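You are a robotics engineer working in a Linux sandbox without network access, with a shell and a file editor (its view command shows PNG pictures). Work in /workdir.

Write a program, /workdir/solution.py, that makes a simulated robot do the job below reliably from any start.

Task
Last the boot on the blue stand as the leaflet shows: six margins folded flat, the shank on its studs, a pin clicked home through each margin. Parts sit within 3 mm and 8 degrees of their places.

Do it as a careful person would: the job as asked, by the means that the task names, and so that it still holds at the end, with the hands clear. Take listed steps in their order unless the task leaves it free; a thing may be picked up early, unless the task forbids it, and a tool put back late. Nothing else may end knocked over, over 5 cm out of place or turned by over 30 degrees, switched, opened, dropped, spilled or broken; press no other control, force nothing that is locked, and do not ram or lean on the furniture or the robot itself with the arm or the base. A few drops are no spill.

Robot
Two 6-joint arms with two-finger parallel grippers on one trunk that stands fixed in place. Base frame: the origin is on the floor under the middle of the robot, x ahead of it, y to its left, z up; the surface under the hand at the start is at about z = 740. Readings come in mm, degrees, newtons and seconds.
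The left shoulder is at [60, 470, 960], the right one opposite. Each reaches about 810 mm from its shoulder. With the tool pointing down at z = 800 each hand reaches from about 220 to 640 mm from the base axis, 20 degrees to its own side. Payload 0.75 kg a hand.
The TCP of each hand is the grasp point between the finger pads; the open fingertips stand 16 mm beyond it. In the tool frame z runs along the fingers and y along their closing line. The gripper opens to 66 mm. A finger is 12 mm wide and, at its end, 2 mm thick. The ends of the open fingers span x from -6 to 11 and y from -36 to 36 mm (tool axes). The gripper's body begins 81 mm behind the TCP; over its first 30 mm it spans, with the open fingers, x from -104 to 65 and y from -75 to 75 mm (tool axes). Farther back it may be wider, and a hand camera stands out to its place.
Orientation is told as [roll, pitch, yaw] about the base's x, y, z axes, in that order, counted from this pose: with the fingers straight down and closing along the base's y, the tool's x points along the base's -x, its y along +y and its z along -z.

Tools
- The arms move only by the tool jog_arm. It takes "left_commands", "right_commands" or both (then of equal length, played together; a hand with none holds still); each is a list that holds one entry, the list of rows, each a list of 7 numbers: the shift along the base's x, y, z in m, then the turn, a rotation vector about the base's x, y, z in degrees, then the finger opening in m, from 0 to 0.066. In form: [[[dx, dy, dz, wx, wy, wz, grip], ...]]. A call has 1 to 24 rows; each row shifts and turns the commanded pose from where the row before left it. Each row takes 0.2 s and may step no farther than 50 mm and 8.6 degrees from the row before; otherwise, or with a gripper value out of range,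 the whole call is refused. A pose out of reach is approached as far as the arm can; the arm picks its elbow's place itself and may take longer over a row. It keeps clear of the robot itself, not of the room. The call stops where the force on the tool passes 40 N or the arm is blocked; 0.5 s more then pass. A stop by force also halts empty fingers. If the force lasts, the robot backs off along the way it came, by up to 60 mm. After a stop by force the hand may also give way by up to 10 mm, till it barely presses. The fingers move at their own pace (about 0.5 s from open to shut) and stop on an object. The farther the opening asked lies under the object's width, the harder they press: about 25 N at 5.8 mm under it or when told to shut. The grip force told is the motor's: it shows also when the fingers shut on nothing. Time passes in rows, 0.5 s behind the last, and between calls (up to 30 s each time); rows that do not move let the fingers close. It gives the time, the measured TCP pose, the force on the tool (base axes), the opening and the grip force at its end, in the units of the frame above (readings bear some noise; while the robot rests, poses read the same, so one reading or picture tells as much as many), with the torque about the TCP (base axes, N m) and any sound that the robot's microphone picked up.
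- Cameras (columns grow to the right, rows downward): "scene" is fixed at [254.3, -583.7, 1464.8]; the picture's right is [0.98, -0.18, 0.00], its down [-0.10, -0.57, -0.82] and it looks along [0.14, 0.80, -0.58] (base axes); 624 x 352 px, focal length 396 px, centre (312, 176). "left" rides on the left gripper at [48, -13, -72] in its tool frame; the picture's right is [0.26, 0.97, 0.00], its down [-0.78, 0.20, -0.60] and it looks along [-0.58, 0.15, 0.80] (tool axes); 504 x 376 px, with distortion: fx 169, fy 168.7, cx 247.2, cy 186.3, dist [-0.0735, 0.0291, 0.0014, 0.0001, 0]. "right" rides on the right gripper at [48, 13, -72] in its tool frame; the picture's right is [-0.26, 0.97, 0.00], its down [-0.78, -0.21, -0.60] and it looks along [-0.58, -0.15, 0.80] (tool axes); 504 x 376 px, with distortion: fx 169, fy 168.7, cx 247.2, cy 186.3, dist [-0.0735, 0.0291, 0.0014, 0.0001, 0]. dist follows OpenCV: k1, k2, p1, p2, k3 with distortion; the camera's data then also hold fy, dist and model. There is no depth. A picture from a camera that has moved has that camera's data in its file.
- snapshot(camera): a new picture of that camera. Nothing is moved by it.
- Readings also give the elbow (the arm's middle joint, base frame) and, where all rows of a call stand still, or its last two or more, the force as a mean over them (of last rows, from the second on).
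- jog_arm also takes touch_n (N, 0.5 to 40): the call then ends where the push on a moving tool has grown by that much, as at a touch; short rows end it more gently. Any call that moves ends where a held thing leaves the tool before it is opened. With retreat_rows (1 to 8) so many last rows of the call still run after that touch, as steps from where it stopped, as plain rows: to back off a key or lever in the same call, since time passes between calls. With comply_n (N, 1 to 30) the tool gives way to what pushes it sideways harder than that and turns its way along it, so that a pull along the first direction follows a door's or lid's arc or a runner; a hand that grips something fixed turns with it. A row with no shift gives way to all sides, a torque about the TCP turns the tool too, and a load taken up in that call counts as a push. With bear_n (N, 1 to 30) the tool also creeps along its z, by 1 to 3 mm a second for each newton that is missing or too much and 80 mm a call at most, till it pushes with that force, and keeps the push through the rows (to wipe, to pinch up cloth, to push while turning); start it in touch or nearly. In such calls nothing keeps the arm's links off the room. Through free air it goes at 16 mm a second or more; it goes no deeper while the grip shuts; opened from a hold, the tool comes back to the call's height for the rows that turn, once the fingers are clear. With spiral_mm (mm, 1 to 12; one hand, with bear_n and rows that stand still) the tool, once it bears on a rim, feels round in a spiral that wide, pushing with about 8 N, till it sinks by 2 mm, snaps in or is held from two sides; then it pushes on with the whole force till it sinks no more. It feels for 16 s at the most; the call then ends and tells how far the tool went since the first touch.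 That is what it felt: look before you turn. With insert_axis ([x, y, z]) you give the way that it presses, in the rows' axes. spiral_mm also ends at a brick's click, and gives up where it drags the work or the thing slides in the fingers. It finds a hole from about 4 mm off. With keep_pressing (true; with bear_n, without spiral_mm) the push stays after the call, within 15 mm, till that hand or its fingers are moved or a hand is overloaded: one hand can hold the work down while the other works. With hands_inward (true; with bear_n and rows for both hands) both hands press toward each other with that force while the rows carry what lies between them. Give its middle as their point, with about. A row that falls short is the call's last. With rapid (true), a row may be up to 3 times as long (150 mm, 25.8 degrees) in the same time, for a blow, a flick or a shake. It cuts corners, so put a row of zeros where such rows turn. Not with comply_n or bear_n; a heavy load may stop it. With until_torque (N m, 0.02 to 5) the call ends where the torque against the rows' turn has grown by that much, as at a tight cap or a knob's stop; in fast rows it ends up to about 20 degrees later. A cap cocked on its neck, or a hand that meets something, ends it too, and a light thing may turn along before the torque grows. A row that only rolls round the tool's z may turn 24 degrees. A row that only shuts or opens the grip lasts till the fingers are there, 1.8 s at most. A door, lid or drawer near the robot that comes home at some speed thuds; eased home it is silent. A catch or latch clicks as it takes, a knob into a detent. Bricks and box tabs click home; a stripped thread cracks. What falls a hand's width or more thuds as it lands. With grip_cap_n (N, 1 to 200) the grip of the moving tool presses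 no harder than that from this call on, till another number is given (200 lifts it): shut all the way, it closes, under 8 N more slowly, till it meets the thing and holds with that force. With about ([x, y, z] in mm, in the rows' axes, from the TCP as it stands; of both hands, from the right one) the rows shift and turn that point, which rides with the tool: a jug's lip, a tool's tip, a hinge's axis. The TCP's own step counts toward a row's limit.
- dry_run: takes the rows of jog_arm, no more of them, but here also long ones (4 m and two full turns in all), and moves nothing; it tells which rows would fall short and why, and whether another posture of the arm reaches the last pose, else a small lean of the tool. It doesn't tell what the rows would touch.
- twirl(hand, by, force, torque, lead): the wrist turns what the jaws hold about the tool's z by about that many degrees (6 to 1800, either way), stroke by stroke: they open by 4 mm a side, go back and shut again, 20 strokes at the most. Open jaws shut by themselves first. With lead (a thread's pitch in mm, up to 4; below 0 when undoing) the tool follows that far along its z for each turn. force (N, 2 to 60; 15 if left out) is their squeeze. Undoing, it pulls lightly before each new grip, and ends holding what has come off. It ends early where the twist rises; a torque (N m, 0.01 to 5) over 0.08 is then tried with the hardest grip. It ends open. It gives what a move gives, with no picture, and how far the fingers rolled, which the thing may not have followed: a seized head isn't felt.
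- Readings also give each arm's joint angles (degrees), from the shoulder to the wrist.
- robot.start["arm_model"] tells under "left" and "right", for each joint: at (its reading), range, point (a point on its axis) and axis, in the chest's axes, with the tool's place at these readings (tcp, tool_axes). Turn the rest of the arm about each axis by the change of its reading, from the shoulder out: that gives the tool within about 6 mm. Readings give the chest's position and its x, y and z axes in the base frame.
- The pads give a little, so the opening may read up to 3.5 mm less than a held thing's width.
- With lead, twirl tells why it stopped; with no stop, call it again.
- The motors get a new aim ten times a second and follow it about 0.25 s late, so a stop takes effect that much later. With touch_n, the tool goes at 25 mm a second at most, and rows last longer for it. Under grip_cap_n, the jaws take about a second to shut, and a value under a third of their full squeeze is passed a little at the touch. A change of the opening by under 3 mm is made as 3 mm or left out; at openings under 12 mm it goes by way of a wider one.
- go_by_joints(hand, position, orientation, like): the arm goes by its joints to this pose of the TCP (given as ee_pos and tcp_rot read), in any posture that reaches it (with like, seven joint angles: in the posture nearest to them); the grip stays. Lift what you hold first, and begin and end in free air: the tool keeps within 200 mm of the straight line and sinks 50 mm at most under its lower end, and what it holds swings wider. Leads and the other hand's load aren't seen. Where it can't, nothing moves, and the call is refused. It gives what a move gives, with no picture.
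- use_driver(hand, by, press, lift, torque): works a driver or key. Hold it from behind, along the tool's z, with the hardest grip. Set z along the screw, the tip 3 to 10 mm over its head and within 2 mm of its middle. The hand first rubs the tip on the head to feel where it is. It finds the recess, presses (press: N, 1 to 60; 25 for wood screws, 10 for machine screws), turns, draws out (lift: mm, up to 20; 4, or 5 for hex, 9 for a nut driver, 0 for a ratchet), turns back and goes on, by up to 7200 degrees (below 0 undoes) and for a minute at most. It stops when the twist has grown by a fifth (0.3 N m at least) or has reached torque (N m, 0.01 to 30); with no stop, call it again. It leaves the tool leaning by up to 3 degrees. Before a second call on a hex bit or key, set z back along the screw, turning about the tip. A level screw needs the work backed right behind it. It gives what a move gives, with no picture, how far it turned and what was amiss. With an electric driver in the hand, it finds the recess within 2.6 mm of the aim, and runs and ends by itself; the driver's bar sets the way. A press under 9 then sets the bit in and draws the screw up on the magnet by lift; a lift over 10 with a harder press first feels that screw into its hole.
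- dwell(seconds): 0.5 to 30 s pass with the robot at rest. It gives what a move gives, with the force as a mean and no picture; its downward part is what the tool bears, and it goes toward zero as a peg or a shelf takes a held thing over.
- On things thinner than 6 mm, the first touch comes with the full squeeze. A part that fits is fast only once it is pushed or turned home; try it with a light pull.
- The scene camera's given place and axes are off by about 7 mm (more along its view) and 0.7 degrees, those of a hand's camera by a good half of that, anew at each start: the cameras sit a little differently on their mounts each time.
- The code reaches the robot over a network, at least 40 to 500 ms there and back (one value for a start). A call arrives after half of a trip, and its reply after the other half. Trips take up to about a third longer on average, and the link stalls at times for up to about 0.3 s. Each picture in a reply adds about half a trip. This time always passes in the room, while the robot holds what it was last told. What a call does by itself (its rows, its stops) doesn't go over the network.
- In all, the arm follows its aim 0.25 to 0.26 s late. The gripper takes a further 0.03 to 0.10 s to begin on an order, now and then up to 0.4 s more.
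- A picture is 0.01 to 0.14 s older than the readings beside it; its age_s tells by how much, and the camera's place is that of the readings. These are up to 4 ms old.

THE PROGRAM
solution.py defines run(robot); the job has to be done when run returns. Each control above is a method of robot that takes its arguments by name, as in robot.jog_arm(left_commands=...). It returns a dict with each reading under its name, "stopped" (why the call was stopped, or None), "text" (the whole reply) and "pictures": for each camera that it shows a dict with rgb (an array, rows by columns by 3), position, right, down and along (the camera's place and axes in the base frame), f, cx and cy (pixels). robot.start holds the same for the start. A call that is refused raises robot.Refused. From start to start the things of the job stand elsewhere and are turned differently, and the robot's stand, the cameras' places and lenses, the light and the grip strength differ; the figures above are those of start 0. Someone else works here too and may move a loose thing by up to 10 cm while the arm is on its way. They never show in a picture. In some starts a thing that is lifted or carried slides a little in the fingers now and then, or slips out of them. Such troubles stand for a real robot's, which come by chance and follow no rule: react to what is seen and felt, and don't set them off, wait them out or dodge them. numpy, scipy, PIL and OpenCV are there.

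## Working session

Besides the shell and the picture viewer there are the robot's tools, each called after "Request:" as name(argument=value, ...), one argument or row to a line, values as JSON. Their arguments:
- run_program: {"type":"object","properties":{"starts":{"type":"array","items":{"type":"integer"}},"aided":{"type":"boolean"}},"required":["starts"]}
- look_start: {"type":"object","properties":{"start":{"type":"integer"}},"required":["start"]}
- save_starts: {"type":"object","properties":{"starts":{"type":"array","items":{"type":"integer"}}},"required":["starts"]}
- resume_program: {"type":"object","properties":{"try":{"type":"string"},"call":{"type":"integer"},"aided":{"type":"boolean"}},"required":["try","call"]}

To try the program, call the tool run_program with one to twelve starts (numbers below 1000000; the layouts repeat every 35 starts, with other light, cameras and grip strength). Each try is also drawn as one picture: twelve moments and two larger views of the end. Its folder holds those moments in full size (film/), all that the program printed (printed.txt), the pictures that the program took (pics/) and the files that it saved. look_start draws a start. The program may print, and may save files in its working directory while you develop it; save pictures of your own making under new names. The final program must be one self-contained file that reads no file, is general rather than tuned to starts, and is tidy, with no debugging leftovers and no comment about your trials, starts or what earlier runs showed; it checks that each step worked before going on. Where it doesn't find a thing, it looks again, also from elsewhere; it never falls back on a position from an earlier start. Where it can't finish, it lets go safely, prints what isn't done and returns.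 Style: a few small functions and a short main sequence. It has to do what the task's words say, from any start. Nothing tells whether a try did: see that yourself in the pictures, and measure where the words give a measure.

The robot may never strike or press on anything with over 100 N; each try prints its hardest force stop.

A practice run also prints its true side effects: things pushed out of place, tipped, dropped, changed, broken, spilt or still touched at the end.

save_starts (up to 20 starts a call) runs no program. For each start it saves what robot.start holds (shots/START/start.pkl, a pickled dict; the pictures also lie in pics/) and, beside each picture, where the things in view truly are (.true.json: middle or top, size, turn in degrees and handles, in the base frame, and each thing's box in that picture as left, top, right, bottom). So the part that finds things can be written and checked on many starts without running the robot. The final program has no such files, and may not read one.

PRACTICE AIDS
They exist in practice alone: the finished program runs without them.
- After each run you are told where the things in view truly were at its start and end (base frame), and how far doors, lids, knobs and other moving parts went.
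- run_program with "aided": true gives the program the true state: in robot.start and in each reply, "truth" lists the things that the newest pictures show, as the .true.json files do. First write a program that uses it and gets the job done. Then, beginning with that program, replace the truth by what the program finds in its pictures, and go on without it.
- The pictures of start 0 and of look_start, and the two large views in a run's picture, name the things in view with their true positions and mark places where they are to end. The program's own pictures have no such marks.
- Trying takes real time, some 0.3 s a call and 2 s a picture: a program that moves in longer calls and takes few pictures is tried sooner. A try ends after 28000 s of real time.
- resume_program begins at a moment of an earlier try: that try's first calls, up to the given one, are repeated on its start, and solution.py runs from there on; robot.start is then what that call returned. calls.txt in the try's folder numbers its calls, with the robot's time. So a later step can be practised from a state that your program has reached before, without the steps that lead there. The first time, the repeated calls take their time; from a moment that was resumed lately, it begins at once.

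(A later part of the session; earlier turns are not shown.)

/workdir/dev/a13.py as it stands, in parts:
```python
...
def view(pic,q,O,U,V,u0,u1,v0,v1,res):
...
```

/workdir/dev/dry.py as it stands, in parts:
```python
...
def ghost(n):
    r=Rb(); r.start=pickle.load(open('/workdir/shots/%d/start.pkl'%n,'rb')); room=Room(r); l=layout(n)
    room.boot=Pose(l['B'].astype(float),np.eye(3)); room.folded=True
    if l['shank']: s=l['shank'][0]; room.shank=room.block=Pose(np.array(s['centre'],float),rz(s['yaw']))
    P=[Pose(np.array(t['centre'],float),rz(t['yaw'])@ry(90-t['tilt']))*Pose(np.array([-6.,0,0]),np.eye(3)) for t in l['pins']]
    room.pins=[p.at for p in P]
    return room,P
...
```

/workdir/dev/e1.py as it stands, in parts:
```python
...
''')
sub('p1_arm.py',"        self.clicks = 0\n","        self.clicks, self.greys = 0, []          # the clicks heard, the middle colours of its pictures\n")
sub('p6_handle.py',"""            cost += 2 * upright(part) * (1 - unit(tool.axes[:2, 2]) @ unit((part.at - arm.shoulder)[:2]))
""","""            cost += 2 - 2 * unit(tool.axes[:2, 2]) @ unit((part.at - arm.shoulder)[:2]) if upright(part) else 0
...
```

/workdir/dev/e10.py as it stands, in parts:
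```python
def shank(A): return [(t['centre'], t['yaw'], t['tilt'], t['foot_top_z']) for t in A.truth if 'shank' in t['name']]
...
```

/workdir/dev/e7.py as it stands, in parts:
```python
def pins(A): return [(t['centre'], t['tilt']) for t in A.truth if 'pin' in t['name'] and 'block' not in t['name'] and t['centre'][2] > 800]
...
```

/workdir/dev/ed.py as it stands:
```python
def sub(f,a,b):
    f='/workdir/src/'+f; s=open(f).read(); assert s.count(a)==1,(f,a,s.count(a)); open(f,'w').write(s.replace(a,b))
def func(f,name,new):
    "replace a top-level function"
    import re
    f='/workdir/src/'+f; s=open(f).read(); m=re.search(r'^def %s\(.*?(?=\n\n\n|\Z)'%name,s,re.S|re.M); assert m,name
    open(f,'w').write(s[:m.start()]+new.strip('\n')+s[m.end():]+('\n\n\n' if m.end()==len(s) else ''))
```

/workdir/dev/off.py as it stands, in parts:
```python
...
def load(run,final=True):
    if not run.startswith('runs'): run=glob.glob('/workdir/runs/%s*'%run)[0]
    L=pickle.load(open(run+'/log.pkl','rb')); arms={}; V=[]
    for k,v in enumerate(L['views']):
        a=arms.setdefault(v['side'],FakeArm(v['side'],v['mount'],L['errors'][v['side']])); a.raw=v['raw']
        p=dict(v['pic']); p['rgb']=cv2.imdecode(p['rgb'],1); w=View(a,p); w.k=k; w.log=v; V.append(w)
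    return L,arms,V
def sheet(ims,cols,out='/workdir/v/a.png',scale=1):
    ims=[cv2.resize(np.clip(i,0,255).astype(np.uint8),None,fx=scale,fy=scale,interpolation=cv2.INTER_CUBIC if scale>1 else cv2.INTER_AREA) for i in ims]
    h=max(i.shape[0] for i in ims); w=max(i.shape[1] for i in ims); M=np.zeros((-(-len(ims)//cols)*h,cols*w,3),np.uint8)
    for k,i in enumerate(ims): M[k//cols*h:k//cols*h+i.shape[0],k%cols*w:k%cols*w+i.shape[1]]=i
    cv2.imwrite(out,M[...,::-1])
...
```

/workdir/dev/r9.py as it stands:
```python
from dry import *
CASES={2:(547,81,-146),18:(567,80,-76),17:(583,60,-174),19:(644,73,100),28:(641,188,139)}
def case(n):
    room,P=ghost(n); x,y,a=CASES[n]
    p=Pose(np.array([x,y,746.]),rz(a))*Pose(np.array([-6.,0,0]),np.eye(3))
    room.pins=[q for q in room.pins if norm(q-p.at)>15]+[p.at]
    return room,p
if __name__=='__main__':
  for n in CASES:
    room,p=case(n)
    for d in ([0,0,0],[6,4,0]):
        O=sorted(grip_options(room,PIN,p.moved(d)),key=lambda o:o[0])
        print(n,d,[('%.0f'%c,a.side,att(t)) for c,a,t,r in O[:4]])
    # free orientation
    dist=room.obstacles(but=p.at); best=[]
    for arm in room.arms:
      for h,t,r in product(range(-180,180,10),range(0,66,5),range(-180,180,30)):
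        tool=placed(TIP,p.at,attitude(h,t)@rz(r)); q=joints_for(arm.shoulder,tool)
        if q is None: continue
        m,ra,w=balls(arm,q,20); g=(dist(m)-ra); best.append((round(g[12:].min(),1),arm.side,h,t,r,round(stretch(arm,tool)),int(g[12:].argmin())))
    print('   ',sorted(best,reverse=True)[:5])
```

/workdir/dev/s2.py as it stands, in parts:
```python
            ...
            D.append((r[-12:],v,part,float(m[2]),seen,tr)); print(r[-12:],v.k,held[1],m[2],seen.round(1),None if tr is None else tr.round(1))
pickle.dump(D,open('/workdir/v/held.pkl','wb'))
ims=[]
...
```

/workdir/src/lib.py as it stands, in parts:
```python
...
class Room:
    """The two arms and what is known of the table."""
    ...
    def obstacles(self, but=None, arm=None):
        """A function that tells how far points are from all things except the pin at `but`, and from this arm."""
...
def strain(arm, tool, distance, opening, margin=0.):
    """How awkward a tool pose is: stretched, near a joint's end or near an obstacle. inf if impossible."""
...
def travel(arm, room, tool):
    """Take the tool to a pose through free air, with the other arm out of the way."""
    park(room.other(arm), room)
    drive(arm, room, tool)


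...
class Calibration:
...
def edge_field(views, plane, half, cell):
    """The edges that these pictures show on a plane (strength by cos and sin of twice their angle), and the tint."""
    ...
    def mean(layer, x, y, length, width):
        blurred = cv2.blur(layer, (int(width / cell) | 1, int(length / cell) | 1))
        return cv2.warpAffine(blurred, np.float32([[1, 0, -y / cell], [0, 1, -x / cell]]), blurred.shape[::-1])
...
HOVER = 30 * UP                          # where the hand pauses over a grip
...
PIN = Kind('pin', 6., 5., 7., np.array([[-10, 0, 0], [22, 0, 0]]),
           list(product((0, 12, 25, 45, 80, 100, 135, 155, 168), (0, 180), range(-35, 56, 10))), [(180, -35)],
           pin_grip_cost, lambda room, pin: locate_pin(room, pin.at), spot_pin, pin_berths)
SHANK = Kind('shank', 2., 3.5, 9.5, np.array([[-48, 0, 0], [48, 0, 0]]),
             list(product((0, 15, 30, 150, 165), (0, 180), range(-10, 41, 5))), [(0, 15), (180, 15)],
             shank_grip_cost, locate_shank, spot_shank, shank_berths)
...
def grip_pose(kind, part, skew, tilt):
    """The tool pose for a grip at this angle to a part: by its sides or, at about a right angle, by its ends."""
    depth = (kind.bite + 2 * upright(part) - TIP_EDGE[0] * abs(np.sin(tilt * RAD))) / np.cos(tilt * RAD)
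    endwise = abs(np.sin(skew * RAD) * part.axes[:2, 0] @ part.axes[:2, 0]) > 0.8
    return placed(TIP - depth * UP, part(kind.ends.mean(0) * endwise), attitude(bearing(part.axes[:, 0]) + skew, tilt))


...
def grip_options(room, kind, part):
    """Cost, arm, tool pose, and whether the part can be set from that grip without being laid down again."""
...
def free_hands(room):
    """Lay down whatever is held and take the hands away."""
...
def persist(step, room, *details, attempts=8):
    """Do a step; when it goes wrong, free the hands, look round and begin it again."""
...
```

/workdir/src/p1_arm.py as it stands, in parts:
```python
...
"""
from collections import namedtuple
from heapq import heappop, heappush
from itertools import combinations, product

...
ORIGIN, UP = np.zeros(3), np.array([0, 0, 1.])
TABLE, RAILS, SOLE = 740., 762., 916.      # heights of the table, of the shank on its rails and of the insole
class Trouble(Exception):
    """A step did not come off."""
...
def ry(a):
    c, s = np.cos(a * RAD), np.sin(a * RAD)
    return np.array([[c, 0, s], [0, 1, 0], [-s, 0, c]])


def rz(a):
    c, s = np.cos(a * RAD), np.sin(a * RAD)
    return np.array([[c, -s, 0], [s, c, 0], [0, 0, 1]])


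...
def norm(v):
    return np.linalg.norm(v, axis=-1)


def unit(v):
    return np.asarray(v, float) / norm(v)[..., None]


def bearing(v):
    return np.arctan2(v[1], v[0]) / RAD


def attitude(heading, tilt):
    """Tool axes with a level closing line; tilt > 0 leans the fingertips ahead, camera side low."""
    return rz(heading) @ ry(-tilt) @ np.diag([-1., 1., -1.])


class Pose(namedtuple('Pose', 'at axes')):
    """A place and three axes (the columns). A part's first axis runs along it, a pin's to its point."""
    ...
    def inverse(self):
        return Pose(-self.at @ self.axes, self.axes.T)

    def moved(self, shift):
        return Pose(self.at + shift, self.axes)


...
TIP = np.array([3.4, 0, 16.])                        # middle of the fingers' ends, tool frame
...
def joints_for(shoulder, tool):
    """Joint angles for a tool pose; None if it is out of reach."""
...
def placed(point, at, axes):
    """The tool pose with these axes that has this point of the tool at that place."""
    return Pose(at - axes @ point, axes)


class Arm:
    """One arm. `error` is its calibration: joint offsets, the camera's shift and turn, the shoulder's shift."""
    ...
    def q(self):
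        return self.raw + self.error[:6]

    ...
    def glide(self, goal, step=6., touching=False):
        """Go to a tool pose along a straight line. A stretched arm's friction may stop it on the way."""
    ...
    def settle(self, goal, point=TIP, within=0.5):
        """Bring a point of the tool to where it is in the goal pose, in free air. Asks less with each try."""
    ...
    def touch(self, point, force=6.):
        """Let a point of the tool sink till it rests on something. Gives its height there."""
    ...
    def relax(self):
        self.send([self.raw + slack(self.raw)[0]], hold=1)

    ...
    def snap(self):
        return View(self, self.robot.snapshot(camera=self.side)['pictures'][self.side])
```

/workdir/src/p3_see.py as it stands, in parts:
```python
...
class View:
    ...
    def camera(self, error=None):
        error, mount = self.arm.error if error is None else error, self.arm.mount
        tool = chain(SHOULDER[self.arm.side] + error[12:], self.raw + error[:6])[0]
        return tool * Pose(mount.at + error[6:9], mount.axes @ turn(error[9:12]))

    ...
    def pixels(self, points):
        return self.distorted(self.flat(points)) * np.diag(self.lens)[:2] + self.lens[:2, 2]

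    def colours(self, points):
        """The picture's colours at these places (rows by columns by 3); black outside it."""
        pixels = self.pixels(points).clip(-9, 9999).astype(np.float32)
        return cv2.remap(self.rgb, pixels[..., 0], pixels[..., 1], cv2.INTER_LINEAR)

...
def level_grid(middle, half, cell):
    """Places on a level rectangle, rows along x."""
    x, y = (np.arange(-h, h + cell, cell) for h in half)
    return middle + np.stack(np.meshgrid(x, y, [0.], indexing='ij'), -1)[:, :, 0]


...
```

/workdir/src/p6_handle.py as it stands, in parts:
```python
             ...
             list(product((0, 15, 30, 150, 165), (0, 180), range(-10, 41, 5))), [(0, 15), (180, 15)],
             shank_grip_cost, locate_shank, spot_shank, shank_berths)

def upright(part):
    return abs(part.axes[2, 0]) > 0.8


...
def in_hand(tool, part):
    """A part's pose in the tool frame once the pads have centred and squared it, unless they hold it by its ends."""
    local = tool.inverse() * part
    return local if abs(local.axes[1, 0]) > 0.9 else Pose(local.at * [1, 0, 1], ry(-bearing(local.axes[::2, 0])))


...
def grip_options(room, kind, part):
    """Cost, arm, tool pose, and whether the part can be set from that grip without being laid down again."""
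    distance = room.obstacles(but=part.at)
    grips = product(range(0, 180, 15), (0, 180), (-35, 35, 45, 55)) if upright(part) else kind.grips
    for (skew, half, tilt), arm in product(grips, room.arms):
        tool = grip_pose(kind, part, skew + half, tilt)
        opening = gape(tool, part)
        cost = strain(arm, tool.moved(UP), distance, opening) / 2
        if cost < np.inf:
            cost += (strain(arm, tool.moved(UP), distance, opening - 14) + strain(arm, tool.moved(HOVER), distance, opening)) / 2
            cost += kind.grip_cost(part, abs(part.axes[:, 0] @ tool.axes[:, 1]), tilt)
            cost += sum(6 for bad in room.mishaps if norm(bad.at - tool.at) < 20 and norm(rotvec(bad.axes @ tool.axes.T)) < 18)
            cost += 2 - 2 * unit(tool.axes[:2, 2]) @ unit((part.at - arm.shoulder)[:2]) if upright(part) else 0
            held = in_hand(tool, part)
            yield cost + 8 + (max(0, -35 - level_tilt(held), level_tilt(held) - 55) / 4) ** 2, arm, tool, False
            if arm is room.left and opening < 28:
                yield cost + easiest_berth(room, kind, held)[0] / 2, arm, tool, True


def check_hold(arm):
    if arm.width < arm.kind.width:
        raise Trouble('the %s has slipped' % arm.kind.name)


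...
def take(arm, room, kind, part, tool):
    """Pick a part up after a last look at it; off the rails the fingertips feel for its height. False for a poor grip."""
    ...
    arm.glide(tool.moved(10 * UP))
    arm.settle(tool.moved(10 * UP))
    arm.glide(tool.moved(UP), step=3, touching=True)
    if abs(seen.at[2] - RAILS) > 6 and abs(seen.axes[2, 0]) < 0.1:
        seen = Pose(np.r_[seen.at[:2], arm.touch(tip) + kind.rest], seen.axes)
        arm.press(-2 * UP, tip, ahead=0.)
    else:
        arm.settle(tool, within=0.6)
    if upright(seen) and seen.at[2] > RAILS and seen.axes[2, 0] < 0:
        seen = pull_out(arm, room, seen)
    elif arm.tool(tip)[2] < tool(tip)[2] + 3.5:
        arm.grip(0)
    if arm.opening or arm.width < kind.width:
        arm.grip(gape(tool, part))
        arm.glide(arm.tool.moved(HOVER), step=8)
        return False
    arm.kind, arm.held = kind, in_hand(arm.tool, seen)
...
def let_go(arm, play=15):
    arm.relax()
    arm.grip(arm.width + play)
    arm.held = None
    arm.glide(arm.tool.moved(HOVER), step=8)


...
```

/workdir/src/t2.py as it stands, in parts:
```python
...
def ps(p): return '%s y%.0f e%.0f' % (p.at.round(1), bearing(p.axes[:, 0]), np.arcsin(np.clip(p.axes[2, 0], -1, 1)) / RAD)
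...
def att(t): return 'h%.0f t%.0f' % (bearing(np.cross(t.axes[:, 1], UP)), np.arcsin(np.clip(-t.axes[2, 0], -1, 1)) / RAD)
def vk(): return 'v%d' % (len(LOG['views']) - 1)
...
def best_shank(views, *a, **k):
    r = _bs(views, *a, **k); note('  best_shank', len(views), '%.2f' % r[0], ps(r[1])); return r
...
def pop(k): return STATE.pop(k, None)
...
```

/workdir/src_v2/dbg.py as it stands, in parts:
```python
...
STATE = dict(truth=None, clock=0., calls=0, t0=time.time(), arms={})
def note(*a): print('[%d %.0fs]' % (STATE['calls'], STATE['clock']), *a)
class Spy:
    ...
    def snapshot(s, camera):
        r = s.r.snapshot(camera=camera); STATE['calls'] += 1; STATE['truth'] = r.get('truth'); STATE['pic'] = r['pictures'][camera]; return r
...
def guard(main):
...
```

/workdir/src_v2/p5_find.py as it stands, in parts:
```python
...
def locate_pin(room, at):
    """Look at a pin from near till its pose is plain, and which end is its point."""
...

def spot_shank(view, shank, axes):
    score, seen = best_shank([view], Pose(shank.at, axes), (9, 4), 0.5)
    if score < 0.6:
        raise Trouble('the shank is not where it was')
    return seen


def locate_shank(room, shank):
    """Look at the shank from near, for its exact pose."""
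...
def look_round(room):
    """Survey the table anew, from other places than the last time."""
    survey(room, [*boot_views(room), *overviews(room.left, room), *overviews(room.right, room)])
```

View /workdir/v/a.png

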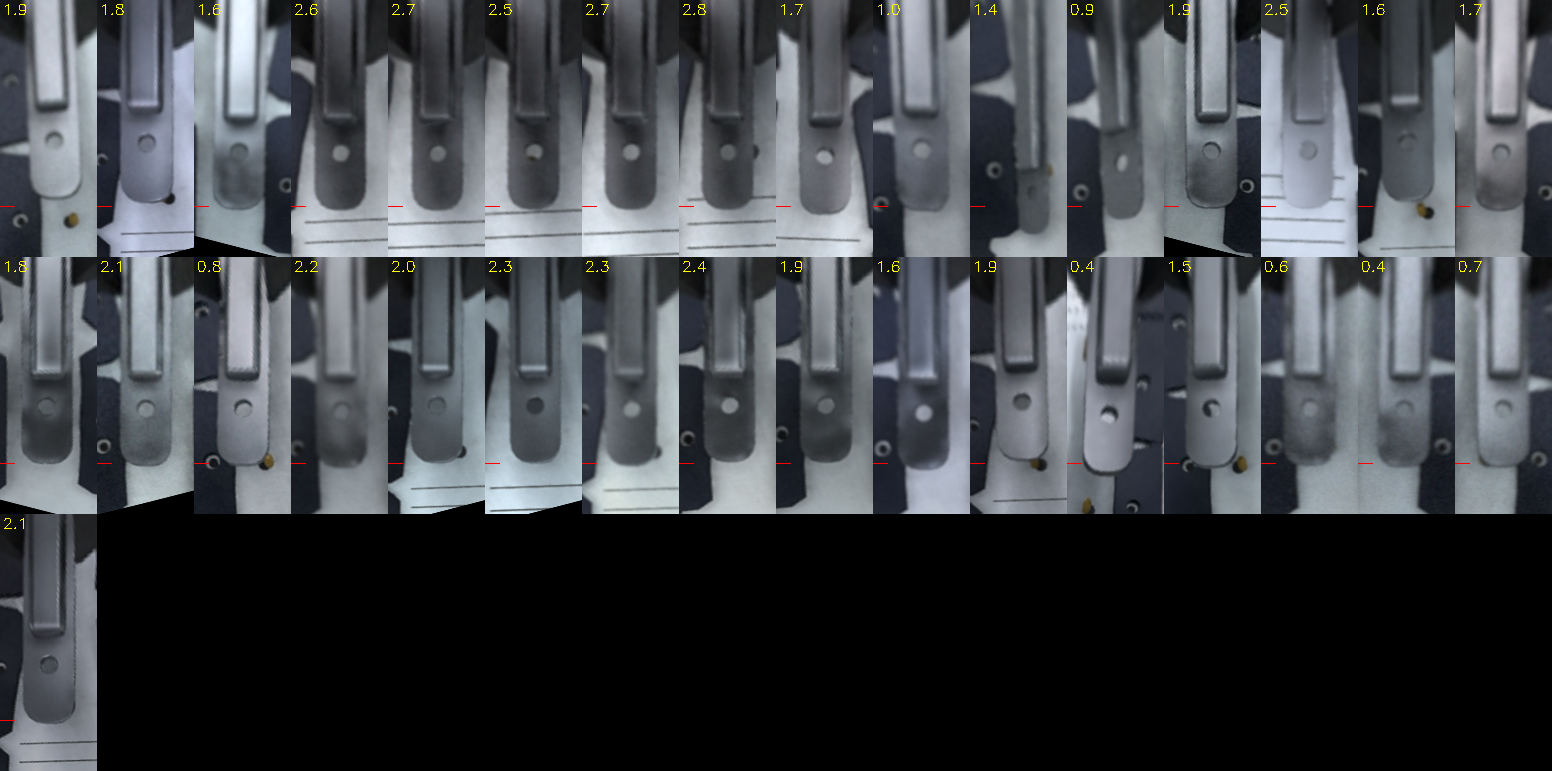

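```bash
cd /workdir/dev && cat > s3.py <<'E'
from off import *
D=pickle.load(open('/workdir/v/held.pkl','rb'))
def shank_slide(view, shank):
    way = np.sign(shank.inverse()(view.camera().at)[0])
    along = np.arange(-9, 9.1, 0.5)
    crosswise = edge_field([view], shank * Pose(ORIGIN, rz(90 - 90 * way)), (64, 2), 0.5)[:, 1:-1, 0].mean(1)
    def edge(x): return np.interp(x + along, np.arange(-64, 64.1, 0.5), ndimage.uniform_filter1d(crosswise,3))
    score = sum(edge(x) for x in (25.5, 31.4, 35.6, 47.6)) - sum(edge(x).clip(0) for x in (19,22, 39.5, 43))
    k=score.argmax(); far=np.abs(along-along[k])>2.5
    return way * along[k], score.max(), score[far].max()
for name,v,part,sc,seen,tr in D:
    s,a,b=shank_slide(v,part); print(name,'old %.1f (%.1f) new %.1f (%.1f next %.1f) true %.1f'%(seen[0],sc,s,a,b,tr[0]))
E
python s3.py
```

```text
/020_start39 old 2.6 (1.9) new 2.5 (1.9 next 1.0) true 3.1
/020_start60 old 1.0 (1.8) new 5.0 (1.8 next 1.2) true 1.7
/020_start67 old 0.4 (1.6) new 0.0 (1.8 next 1.6) true 0.1
/021_start36 old -1.0 (2.6) new -0.5 (2.2 next 1.0) true -0.1
/021_start36 old -0.5 (2.7) new -0.5 (2.1 next 0.1) true 0.1
/021_start36 old -0.5 (2.5) new -0.0 (1.5 next 0.2) true 0.5
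/021_start36 old -0.5 (2.7) new -0.5 (1.7 next 0.3) true -0.4
/021_start36 old -0.5 (2.8) new -0.5 (1.9 next 0.4) true 0.0
/021_start36 old 4.5 (1.7) new 1.5 (1.8 next 1.3) true 0.5
/021_start62 old 9.0 (1.0) new 0.5 (1.5 next 1.5) true -0.9
/021_start62 old 3.8 (1.4) new -6.5 (-0.1 next -1.0) true 3.4
/021_start62 old -0.6 (0.9) new -3.0 (1.2 next 0.2) true -0.6
/021_start87 old 0.5 (1.9) new -0.5 (2.0 next 1.1) true -0.7
/022_start42 old 0.5 (2.5) new 0.5 (1.2 next 0.6) true -0.1
/022_start47 old 2.0 (1.6) new 5.5 (1.3 next 0.7) true 3.1
/022_start63 old 1.0 (1.7) new -6.0 (1.8 next 1.0) true 0.5
/028_start72 old 1.5 (1.8) new -0.5 (2.6 next 1.4) true 0.1
/028_start75 old -0.4 (2.1) new -0.0 (2.5 next 2.1) true -0.5
/028_start76 old 4.0 (0.8) new -0.0 (1.9 next 1.3) true 0.4
/028_start78 old -0.5 (2.2) new -0.5 (1.9 next 1.3) true -0.5
/028_start86 old -2.0 (2.0) new 1.0 (1.7 next 1.2) true 1.7
/028_start86 old 0.5 (2.3) new 0.5 (2.7 next 1.3) true 1.3
/028_start99 old -0.5 (2.3) new -0.0 (2.5 next 0.5) true 0.3
030_start100 old 0.5 (2.4) new 0.5 (2.6 next 0.9) true 0.3
030_start103 old -0.0 (1.9) new 7.0 (1.7 next 1.6) true 0.7
030_start104 old -1.5 (1.6) new -1.5 (2.3 next 0.9) true -1.0
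/030_start92 old 1.0 (1.9) new 1.5 (1.9 next 1.3) true 1.8
/030_start93 old 1.5 (0.4) new -3.0 (1.5 next 0.7) true -0.1
/030_start93 old -0.4 (1.5) new -0.0 (1.2 next 1.2) true -0.1
/030_start94 old -0.4 (0.6) new -0.0 (1.9 next 1.5) true -0.7
/030_start94 old 0.5 (0.4) new 0.5 (2.4 next 1.3) true 1.7
/030_start94 old -4.6 (0.7) new -2.5 (1.9 next 1.3) true 0.8
/030_start96 old -1.0 (2.1) new -0.0 (1.9 next 1.1) true -0.2
```

```bash
cd /workdir/dev && cat > s4.py <<'E'
from off import *
ims=[]
for run,p in (('028_start72',(552,84)),('030_start88',(566,86)),('021_start87',(589,61)),('019_start19',(645,67))):
    L,arms,V=load(run); at=np.array([*p,740.]); g=level_grid(np.array([560,20,740.]),(170,190),1.)[::-1,::-1]
    def good(v):
        c=v.camera(); s=unit(at-c.at); px=v.pixels(at)
        return -s[2]*(0<px[0]<504 and 0<px[1]<150)*(c.at[0]>p[0]-60 or c.at[1]<p[1]-110)
    W=sorted(V[:60],key=good)[-2:]
    for v in W:
        im=v.colours(g).clip(0,255).astype(np.uint8).copy()
        for x in range(400,730,50): cv2.putText(im,str(x),(0,730-x),0,.4,(255,255,0),1); im[730-x,30:40]=255
        for y in range(-150,210,50): cv2.putText(im,str(y),(210-y,338),0,.4,(255,255,0),1); im[318:326,210-y]=255
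        cv2.circle(im,(210-p[1],730-p[0]),16,(0,255,0),1); ims.append(im)
sheet(ims[::2]+ims[1::2],4)
E
python s4.py
```

```text
Traceback (most recent call last):
  File "/workdir/dev/s4.py", line 4, in <module>
    L,arms,V=load(run); at=np.array([*p,740.]); g=level_grid(np.array([560,20,740.]),(170,190),1.)[::-1,::-1]
             ~~~~^^^^^
  File "/workdir/dev/off.py", line 10, in load
    L=pickle.load(open(run+'/log.pkl','rb')); arms={}; V=[]
                  ~~~~^^^^^^^^^^^^^^^^^^^^^
FileNotFoundError: [Errno 2] No such file or directory: '/workdir/runs/019_start19/log.pkl'
```

View /workdir/v/a.png

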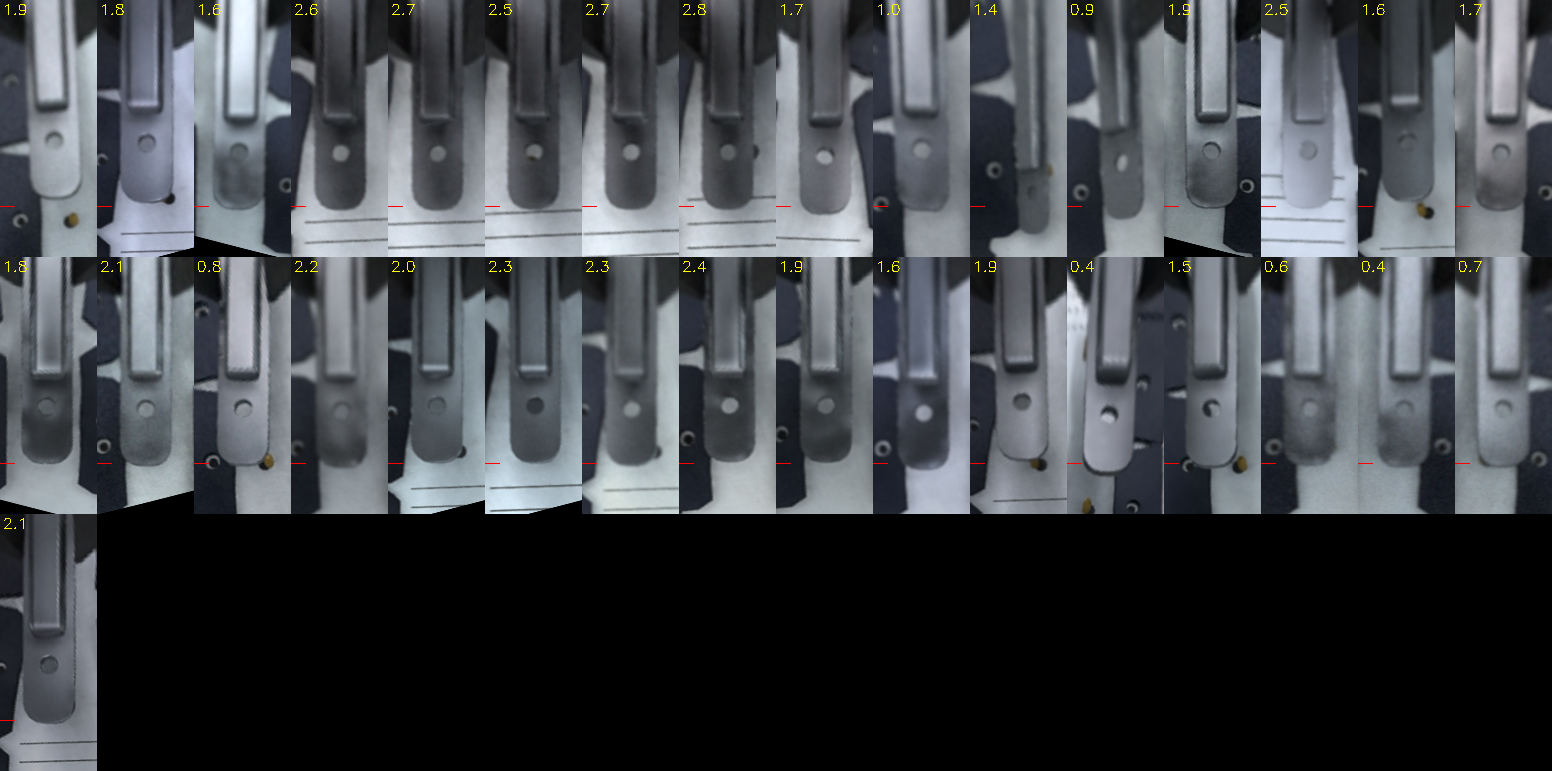

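```bash
cd /workdir/dev && sed -i "s/,('019_start19',(645,67))//; s/ims\[1::2\],4)/ims[1::2],3)/" s4.py && python s4.py && cp ../v/a.png ../v/c.png
```

```text
(no output)
```

Request:
look_start(
  start=19,
)

```text
clock: 0.0
left_ee_pos: [343.9, 238.3, 1077.7]
left_tcp_rot: [0.3, 0.4, 0.0]
left_wrist_force: [0.0, -0.3, -0.2]
left_wrist_torque: [0.03, 0.0, 0.04]
left_gripper_width: 66.0
left_gripper_force: 0.0
left_joint angles: [39.1, 1.8, 0.0, 84.5, 0.1, 94.3, 39.1]
left_elbow: [114.0, 427.1, 1258.2]
right_ee_pos: [280.3, -73.6, 1076.1]
right_tcp_rot: [-0.6, 0.4, 0.0]
right_wrist_force: [-0.9, 0.3, -0.5]
right_wrist_torque: [0.05, -0.05, -0.02]
right_gripper_width: 66.0
right_gripper_force: 0.0
right_joint angles: [60.9, 20.6, 0.0, 58.6, 0.1, 101.5, 60.9]
right_elbow: [138.0, -328.9, 1220.0]
chest position: [0.1, -0.1, 960.0]
chest axes: [[1.0, -0.0004, 0.0], [0.0004, 1.0, 0.0], [0.0, 0.0, 1.0]]
pictures: runs/031_start19/pics/000_scene.png, runs/031_start19/pics/000_right.png, runs/031_start19/pics/000_left.png
```

View /workdir/v/c.png

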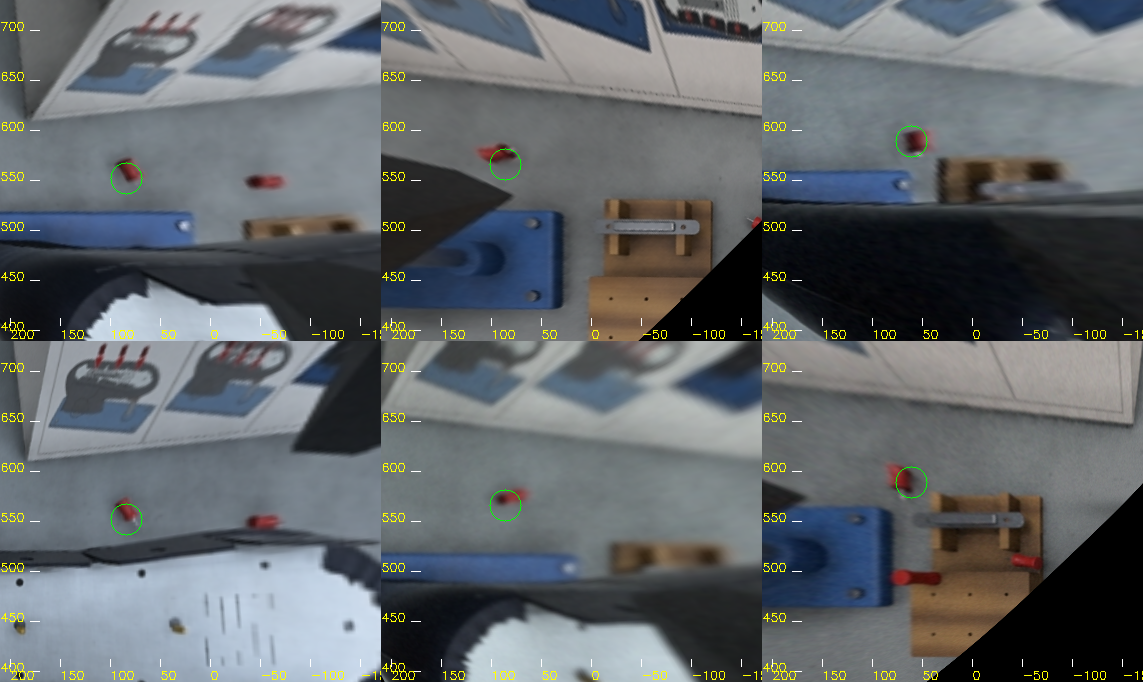

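View /workdir/runs/031_start19/pics/000_scene.png

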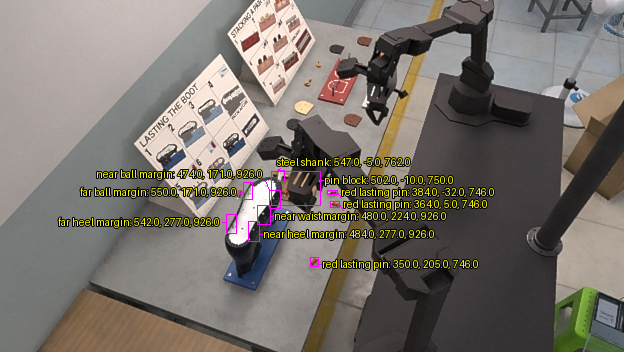

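```bash
cd /workdir/dev && cat > r10.py <<'E'
from r9 import *
for n in (2,18,17,19):
    room,p=case(n); arm=room.right; dist=room.obstacles(but=p.at); sh=room.shank
    G=[]
    for half,tilt,arm_ in product((0,180),(-30,-35,-40,-45,-50),room.arms):
        ahead=rz(bearing(sh.axes[:,0])+half)[:,0]
        tool=grip_pose(SHANK,sh,half,tilt).moved(36*ahead); c=strain(arm_,tool.moved(UP),room.obstacles(but=sh.at),26)
        if c<np.inf: G.append('%s %s %.0f/%.0f'%(arm_.side[0],att(tool),c,strain(arm_,tool.moved(HOVER),room.obstacles(but=sh.at),26)))
    print(n,G)
    for a in (35,40,45):
        u=ry(-a)[:,0]; tip=TIP-[0,0,1.]+83.6*u; out=[]
        for T in (55,60,65,70,75):
            best=None
            for h in range(20,90,5):
                ax=attitude(h,T); d=rz(h)[:,0]
                for beyond in range(60,-21,-4):
                    tool=placed(tip,p.at+beyond*d-5*UP,ax); c=strain(arm,tool,dist,12)
                    if c<40:
                        if best is None or beyond>best[0]: best=(beyond,h,c)
                        break
            out.append('slope%d:%s'%(180-T-a,'-' if best is None else '%d h%d c%.0f'%best))
        print('   a',a,out)
E
python r10.py
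```

```text
2 ['r h-87 t-30 0/0', 'r h-87 t-35 0/0', 'r h-87 t-40 0/0', 'r h-87 t-45 0/0']
   a 35 ['slope90:-4 h75 c21', 'slope85:8 h75 c19', 'slope80:20 h75 c17', 'slope75:32 h75 c16', 'slope70:44 h70 c18']
   a 40 ['slope85:4 h75 c22', 'slope80:16 h80 c19', 'slope75:28 h75 c18', 'slope70:40 h75 c17', 'slope65:52 h70 c18']
   a 45 ['slope80:8 h75 c17', 'slope75:20 h75 c15', 'slope70:36 h75 c18', 'slope65:48 h75 c17', 'slope60:60 h70 c18']
18 ['r h-90 t-30 0/0', 'r h-90 t-35 0/0', 'r h-90 t-40 0/0', 'r h-90 t-45 0/0', 'r h-90 t-50 6/0']
   a 35 ['slope90:-4 h70 c20', 'slope85:8 h70 c18', 'slope80:24 h70 c24', 'slope75:32 h70 c19', 'slope70:40 h65 c19']
   a 40 ['slope85:4 h70 c21', 'slope80:16 h70 c19', 'slope75:28 h70 c19', 'slope70:40 h70 c20', 'slope65:48 h65 c19']
   a 45 ['slope80:12 h70 c22', 'slope75:24 h70 c21', 'slope70:36 h70 c21', 'slope65:44 h70 c16', 'slope60:56 h65 c20']
17 ['r h-90 t-30 4/4', 'r h-90 t-35 3/3', 'r h-90 t-40 2/2', 'r h-90 t-45 1/1', 'r h-90 t-50 7/1']
   a 35 ['slope90:20 h40 c16', 'slope85:36 h45 c19', 'slope80:44 h35 c21', 'slope75:52 h35 c22', 'slope70:56 h35 c19']
   a 40 ['slope85:28 h40 c17', 'slope80:40 h35 c20', 'slope75:52 h40 c26', 'slope70:56 h35 c19', 'slope65:60 h35 c18']
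   a 45 ['slope80:36 h45 c17', 'slope75:48 h40 c18', 'slope70:56 h35 c20', 'slope65:60 h35 c17', 'slope60:60 h30 c16']
19 ['r h-83 t-35 13/9', 'r h-83 t-40 10/7', 'r h-83 t-45 9/6', 'r h-83 t-50 11/5']
   a 35 ['slope90:-', 'slope85:-12 h35 c17', 'slope80:0 h35 c22', 'slope75:8 h50 c25', 'slope70:12 h35 c22']
   a 40 ['slope85:-16 h40 c17', 'slope80:-4 h40 c17', 'slope75:4 h35 c20', 'slope70:12 h35 c23', 'slope65:16 h35 c21']
   a 45 ['slope80:-12 h35 c16', 'slope75:4 h40 c18', 'slope70:12 h35 c22', 'slope65:16 h35 c21', 'slope60:20 h35 c21']
```

```bash
cd /workdir/dev && cat > r11.py <<'E'
from r9 import *
for n,xs in ((18,range(535,616,20)),(17,range(585,646,20))):
    room,p=case(n); room.pins.pop(); room.pinned=[3,4,5,0,1]; base=list(room.pins)
    print(n,'y=',list(range(80,-81,-20)))
    for x in xs:
        row=[]
        for y in range(80,-81,-20):
            at=np.array([x,y,746.]); room.pins=base+[at]; cs=[]
            for a in (0,60,120):
                cs.append(min([o[0] for o in grip_options(room,PIN,Pose(at,rz(a)))],default=np.inf))
            row.append('%3d:%s'%(norm((at-room.right.shoulder)[:2]),'/'.join('--' if c>99 else '%2.0f'%c for c in cs)))
        print(x,' '.join(row))
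E
time python r11.py; python - <<'E'
import json
for t in json.load(open('/workdir/shots/0/pics/000_scene.true.json'))['things']:
    if 'shank' in t['name'] or 'block' in t['name']: print(t)
E
```

```text
18 y= [80, 60, 40, 20, 0, -20, -40, -60, -80]
535 726:--/--/-- 711:--/--/46 696:32/15/28 682:25/12/22 668:14/11/21 654:12/10/20 640:12/18/24 627:14/15/26 614:10/13/28
555 739:--/--/-- 725:--/30/-- 710:--/17/32 696:27/13/28 682:15/12/23 668:13/11/20 655:10/10/20 642: 9/ 9/19 630: 9/ 8/16
575 753:--/--/-- 739:--/--/-- 724:--/25/-- 710:27/17/29 697:17/13/26 683:14/12/22 670:11/10/20 658:10/10/20 646: 9/ 9/19
595 767:--/--/-- 753:--/--/-- 739:--/--/-- 725:33/21/35 712:21/17/27 699:16/14/25 686:13/11/22 674:11/10/21 662:10/ 9/20
615 781:--/--/-- 767:--/--/-- 753:--/--/-- 740:52/36/-- 727:34/23/34 714:20/16/28 702:16/13/25 690:13/11/23 678:12/11/22
17 y= [80, 60, 40, 20, 0, -20, -40, -60, -80]
585 760:--/--/-- 746:--/--/-- 731:--/--/-- 718:27/27/29 704:--/29/53 691:18/20/56 678:15/17/42 666:19/26/40 654:11/10/20
605 774:--/--/-- 760:--/--/-- 746:--/--/-- 732:--/35/-- 719:25/18/-- 706:18/15/27 694:15/14/23 682:12/10/22 670:10/ 9/22
625 788:--/--/-- 774:--/--/-- 761:--/--/-- 747:--/--/-- 734:50/32/-- 722:25/20/31 710:18/15/27 698:15/12/23 686:11/10/22
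645 802:--/--/-- 789:--/--/-- 776:--/--/-- 763:--/--/-- 750:--/--/-- 738:43/29/-- 726:26/23/33 714:18/18/27 703:13/14/24
{'name': 'steel shank', 'centre': [493.0, 30.0, 762.0], 'size': [96.0, 13.0, 5.0], 'yaw': -90.0, 'tilt': 0, 'foot_top_z': [760.0, 765.0], 'box': [358, 244, 373, 274]}
{'name': 'pin block', 'centre': [448.0, 30.0, 750.0], 'size': [104.0, 150.0, 20.0], 'yaw': -90.0, 'tilt': 0, 'foot_top_z': [740.0, 760.0], 'box': [312, 245, 383, 288]}
real	0m5.151s
user	0m5.242s
sys	0m0.056s
```

```bash
cd /workdir && rm -rf src_v3 && cp -r src src_v3 && cd dev && cat > e2.py <<'E'
from ed import *
sub('p1_arm.py',"from collections import namedtuple\n","from collections import namedtuple\nfrom copy import copy\n")
func('p5_find.py','spot_shank','''
def spot_shank(view, shank, axes):
    """The shank's pose as this one picture corrects it. In the fingers it may show too faintly for that."""
    score, seen = best_shank([view], Pose(shank.at, axes), (9, 4), 0.5)
    if score < 0.6 and not view.arm.held:
        raise Trouble('the shank is not where it was')
    return seen if score > 1.2 else shank
''')
sub('p6_handle.py',"""    distance = room.obstacles(but=part.at)
    grips = product(""","""    distance, clear = room.obstacles(but=part.at), (1 + max(0, TABLE + kind.rest - part.at[2])) * UP
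    grips = product(""")
sub('p6_handle.py',"cost = strain(arm, tool.moved(UP), distance, opening) / 2","cost = strain(arm, tool.moved(clear), distance, opening) / 2")
sub('p6_handle.py',"cost += (strain(arm, tool.moved(UP), distance, opening - 14)","cost += (strain(arm, tool.moved(clear), distance, opening - 14)")
sub('p6_handle.py',"if upright(seen) and seen.at[2] > RAILS and seen.axes[2, 0] < 0:","if upright(seen) and RAILS < seen.at[2] < RAILS + 30 and seen.axes[2, 0] < 0:")
open('/workdir/src/p6_handle.py','a').write('''# ---------------------------------------------------------------- raking in pins that lie out of reach

REACH = 685.      # how far from its shoulder, seen from above, the right hand grips a pin with ease


def beyond_reach(room, at):
    return norm((at - room.right.shoulder)[:2]) - REACH


def stranded_pins(room):
    """The pins behind the boot that neither hand will get at once other pins stand on the sole."""
    later = copy(room)
    later.pinned = [3, 4, 5, 0, 1]
    return [pin for pin in room.pins if pin[0] > room.boot.at[0] and pin[2] < RAILS and beyond_reach(room, pin) > 15
            and all(option[0] > 35 for option in grip_options(later, PIN, Pose(pin + [3, 3, 0], np.eye(3))))]


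def take_rake(room):
    """Grip the shank by one end, so aslant that it will hang from the outstretched hand. Gives the pose of that grip."""
    arm, shank, distance = room.right, locate_shank(room, room.shank), room.obstacles()
    tools = [grip_pose(SHANK, shank, half, -42).moved(39 * rz(half) @ shank.axes[:, 0] - 3 * UP) for half in (0, 180)]
    _, tool = cheapest(((strain(arm, tool.moved(6 * UP), distance, 26), tool) for tool in tools), 'the shank cannot serve as a rake')
    if not take(arm, room, SHANK, shank, tool):
        raise Trouble('the right hand gets no grip on the end of the shank')
    return Pose(arm.held.inverse()(ORIGIN), ORIGIN) and shank * arm.held.inverse()


def stroke_options(room, pin, end):
    """Cost, the tool pose that has the rake's end on the table behind a pin, and the pull from there."""
    arm, distance, floor = room.right, room.obstacles(but=pin), np.r_[pin[:2], TABLE + 2]
    for way in (-rz(angle)[:, 0] for angle in range(20, 101, 5)):
        pull = way * np.clip(beyond_reach(room, pin) / max(0.5, way[:2] @ unit((arm.shoulder - pin)[:2])), 35, 80)
        track = np.linspace(floor, floor + pull, 6)[:, None] + level_grid(ORIGIN, (18, 18), 9.).reshape(-1, 3)
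        crowded = 150 * np.mean(distance(track.reshape(-1, 3)) < 1.9) + max(0, beyond_reach(room, pin + pull)) / 4
        for aside, tilt, behind in product(range(-30, 31, 10), (60, 64, 68, 72), (24, 18, 14, 11, 8)):
            tool = placed(end, floor - behind * way, attitude(bearing(-way) + aside, tilt))
            cost = strain(arm, tool, distance, 12) + strain(arm, tool.moved(pull - behind * -way), distance, 12) / 2
            yield cost + crowded + (aside / 12) ** 2 + ((tilt - 60) / 6) ** 2 + ((24 - behind) / 4) ** 2, tool, pull + behind * way


def rake(room, pin):
    """Draw a pin nearer with three strokes side by side."""
    arm = room.right
    end = max(arm.held(SHANK.ends), key=lambda point: point[2])
    _, tool, pull = cheapest(stroke_options(room, pin, end), 'the rake does not reach the pin')
    travel(arm, room, tool.moved(HOVER + pull / 3))
    for aside in (0, 12, -12):
        start = tool.moved(aside * np.cross(UP, unit(pull)))
        if joints_for(arm.shoulder, start) is not None:
            arm.glide(start.moved(22 * UP))
            arm.settle(start.moved(22 * UP), end, 1.)
            arm.glide(start.moved(2 * UP), step=3, touching=True)
            floor = arm.touch(end, 3.)
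            arm.relax()
            arm.glide(tool.moved(pull + (floor - TABLE) * UP), step=3, touching=True)
            arm.rise(22)
            check_hold(arm)


def rake_in(room):
    """Borrow the shank to draw nearer the pins that no hand reaches, and put it back."""
    pins = [locate_pin(room, pin).at for pin in stranded_pins(room)]
    if pins:
        grip = take_rake(room)
        for pin in pins:
            rake(room, pin)
        travel(room.right, room, grip.moved(HOVER))
        room.right.glide(grip.moved(8 * UP))
        room.right.settle(grip.moved(8 * UP))
        room.right.glide(grip.moved(UP), step=3, touching=True)
        let_go(room.right)
        look_round(room)
        if stranded_pins(room):
            raise Trouble('a pin still lies out of reach')


''')
sub('p6_handle.py',"    return Pose(arm.held.inverse()(ORIGIN), ORIGIN) and shank * arm.held.inverse()","    return shank * arm.held.inverse()")
sub('p6_handle.py',"tool.moved(pull - behind * -way)","tool.moved(pull + behind * way)")
E
tail -c 200 ../src/p6_handle.py | od -c | tail -3; python e2.py; cat > ../src/t3.py <<'E'
_rise = Arm.rise
def rise(s, height=30):
    if s.held and s.kind.name == 'shank' and s.side == 'right':
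        end = max(s.held(SHANK.ends), key=lambda p: p[2]); note('stroke ended', s.tool(end).round(1), 'q', s.q.round(1))
    _rise(s, height)
    if s.held and s.kind.name == 'shank' and s.side == 'right':
        s.robot.snapshot(camera='left'); T = STATE['truth']; s.snap(); T = (T or []) + (STATE['truth'] or [])
        note(vk(), {(t['name'][-5:], tuple(t['centre']), t['yaw'], t['tilt']) for t in T if ('lasting pin' in t['name'] and t['centre'][0] > 500 and t['centre'][1] > -70) or 'shank' in t['name'] or 'block' in t['name']}, 'est', ps(s.tool * s.held))
Arm.rise = rise
_ch = cheapest
def cheapest(o, t):
    r = _ch(o, t)
    if 'rake' in t: note('plan', t, '%.1f' % r[0], att(r[1]), r[1].at.round(), r[2:])
    return r
def main(robot):
    room = Room(robot)
    persist(prepare, room, attempts=3)
    note('stranded', stranded_pins(room))
    persist(rake_in, room, attempts=4)
    free_hands(room); note('DONE')
run = guard(main)
E
cd .. && ./mk.sh src/t2.py src/t3.py && cd dev && cat > r12.py <<'E'
from r9 import *
for n in (2,18,17,19,28):
    room,p=case(n); print(n,stranded_pins(room)); arm=room.right; sh=room.shank
    tools = [grip_pose(SHANK, sh, half, -42).moved(39 * rz(half) @ sh.axes[:, 0] - 3 * UP) for half in (0, 180)]
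    c,tool=cheapest(((strain(arm, tool.moved(6 * UP), room.obstacles(), 26), tool) for tool in tools),'x'); held=in_hand(tool,sh)
    end=max(held(SHANK.ends),key=lambda p:p[2]); t=time.time()
    O=sorted(stroke_options(room,p.at,end),key=lambda o:o[0])
    print('  ',round(c),end,[('%.0f'%c,att(t_),'behind %.0f'%norm((t_(end)-p.at)[:2]),(t_(end)+pull).round()[:2]) for c,t_,pull in O[:3]],time.time()-t)
print([ (n,len(stranded_pins(ghost(n)[0]))) for n in range(35) if stranded_pins(ghost(n)[0])])
E
python r12.py
```

```text
0000260       t   h   e       %   s   '       %       k   i   n   d   .
0000300   n   a   m   e   )  \n  \n  \n
0000310
2 [array([551.97,  84.36, 746.  ])]
   0 [70.06  0.   71.69] [('8', 'h75 t72', 'behind 24', array([536.,  24.])), ('8', 'h75 t68', 'behind 18', array([536.,  24.])), ('8', 'h70 t72', 'behind 24', array([531.,  28.]))] 0.4777333736419678
18 [array([565.55,  85.82, 746.  ])]
   0 [70.06  0.   71.69] [('9', 'h70 t68', 'behind 18', array([541.,  18.])), ('9', 'h70 t68', 'behind 24', array([541.,  18.])), ('9', 'h70 t72', 'behind 24', array([541.,  18.]))] 0.458604097366333
17 [array([588.97,  60.63, 746.  ])]
   2 [70.06  0.   71.69] [('18', 'h70 t68', 'behind 24', array([603., -18.])), ('19', 'h70 t64', 'behind 24', array([603., -18.])), ('19', 'h65 t68', 'behind 24', array([596., -19.]))] 0.49283528327941895
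19 [array([645.04,  67.09, 746.  ])]
   9 [70.06  0.   71.69] [('37', 'h55 t72', 'behind 14', array([599.,   2.])), ('38', 'h55 t72', 'behind 14', array([611.,  -5.])), ('39', 'h55 t72', 'behind 18', array([624., -10.]))] 0.34191012382507324
28 []
   0 [70.06  0.   71.69] [('inf', 'h-10 t60', 'behind 24', array([570., 157.])), ('inf', 'h-10 t60', 'behind 18', array([570., 157.])), ('inf', 'h-10 t60', 'behind 14', array([570., 157.]))] 0.1209721565246582
[(17, 1), (19, 1)]
```

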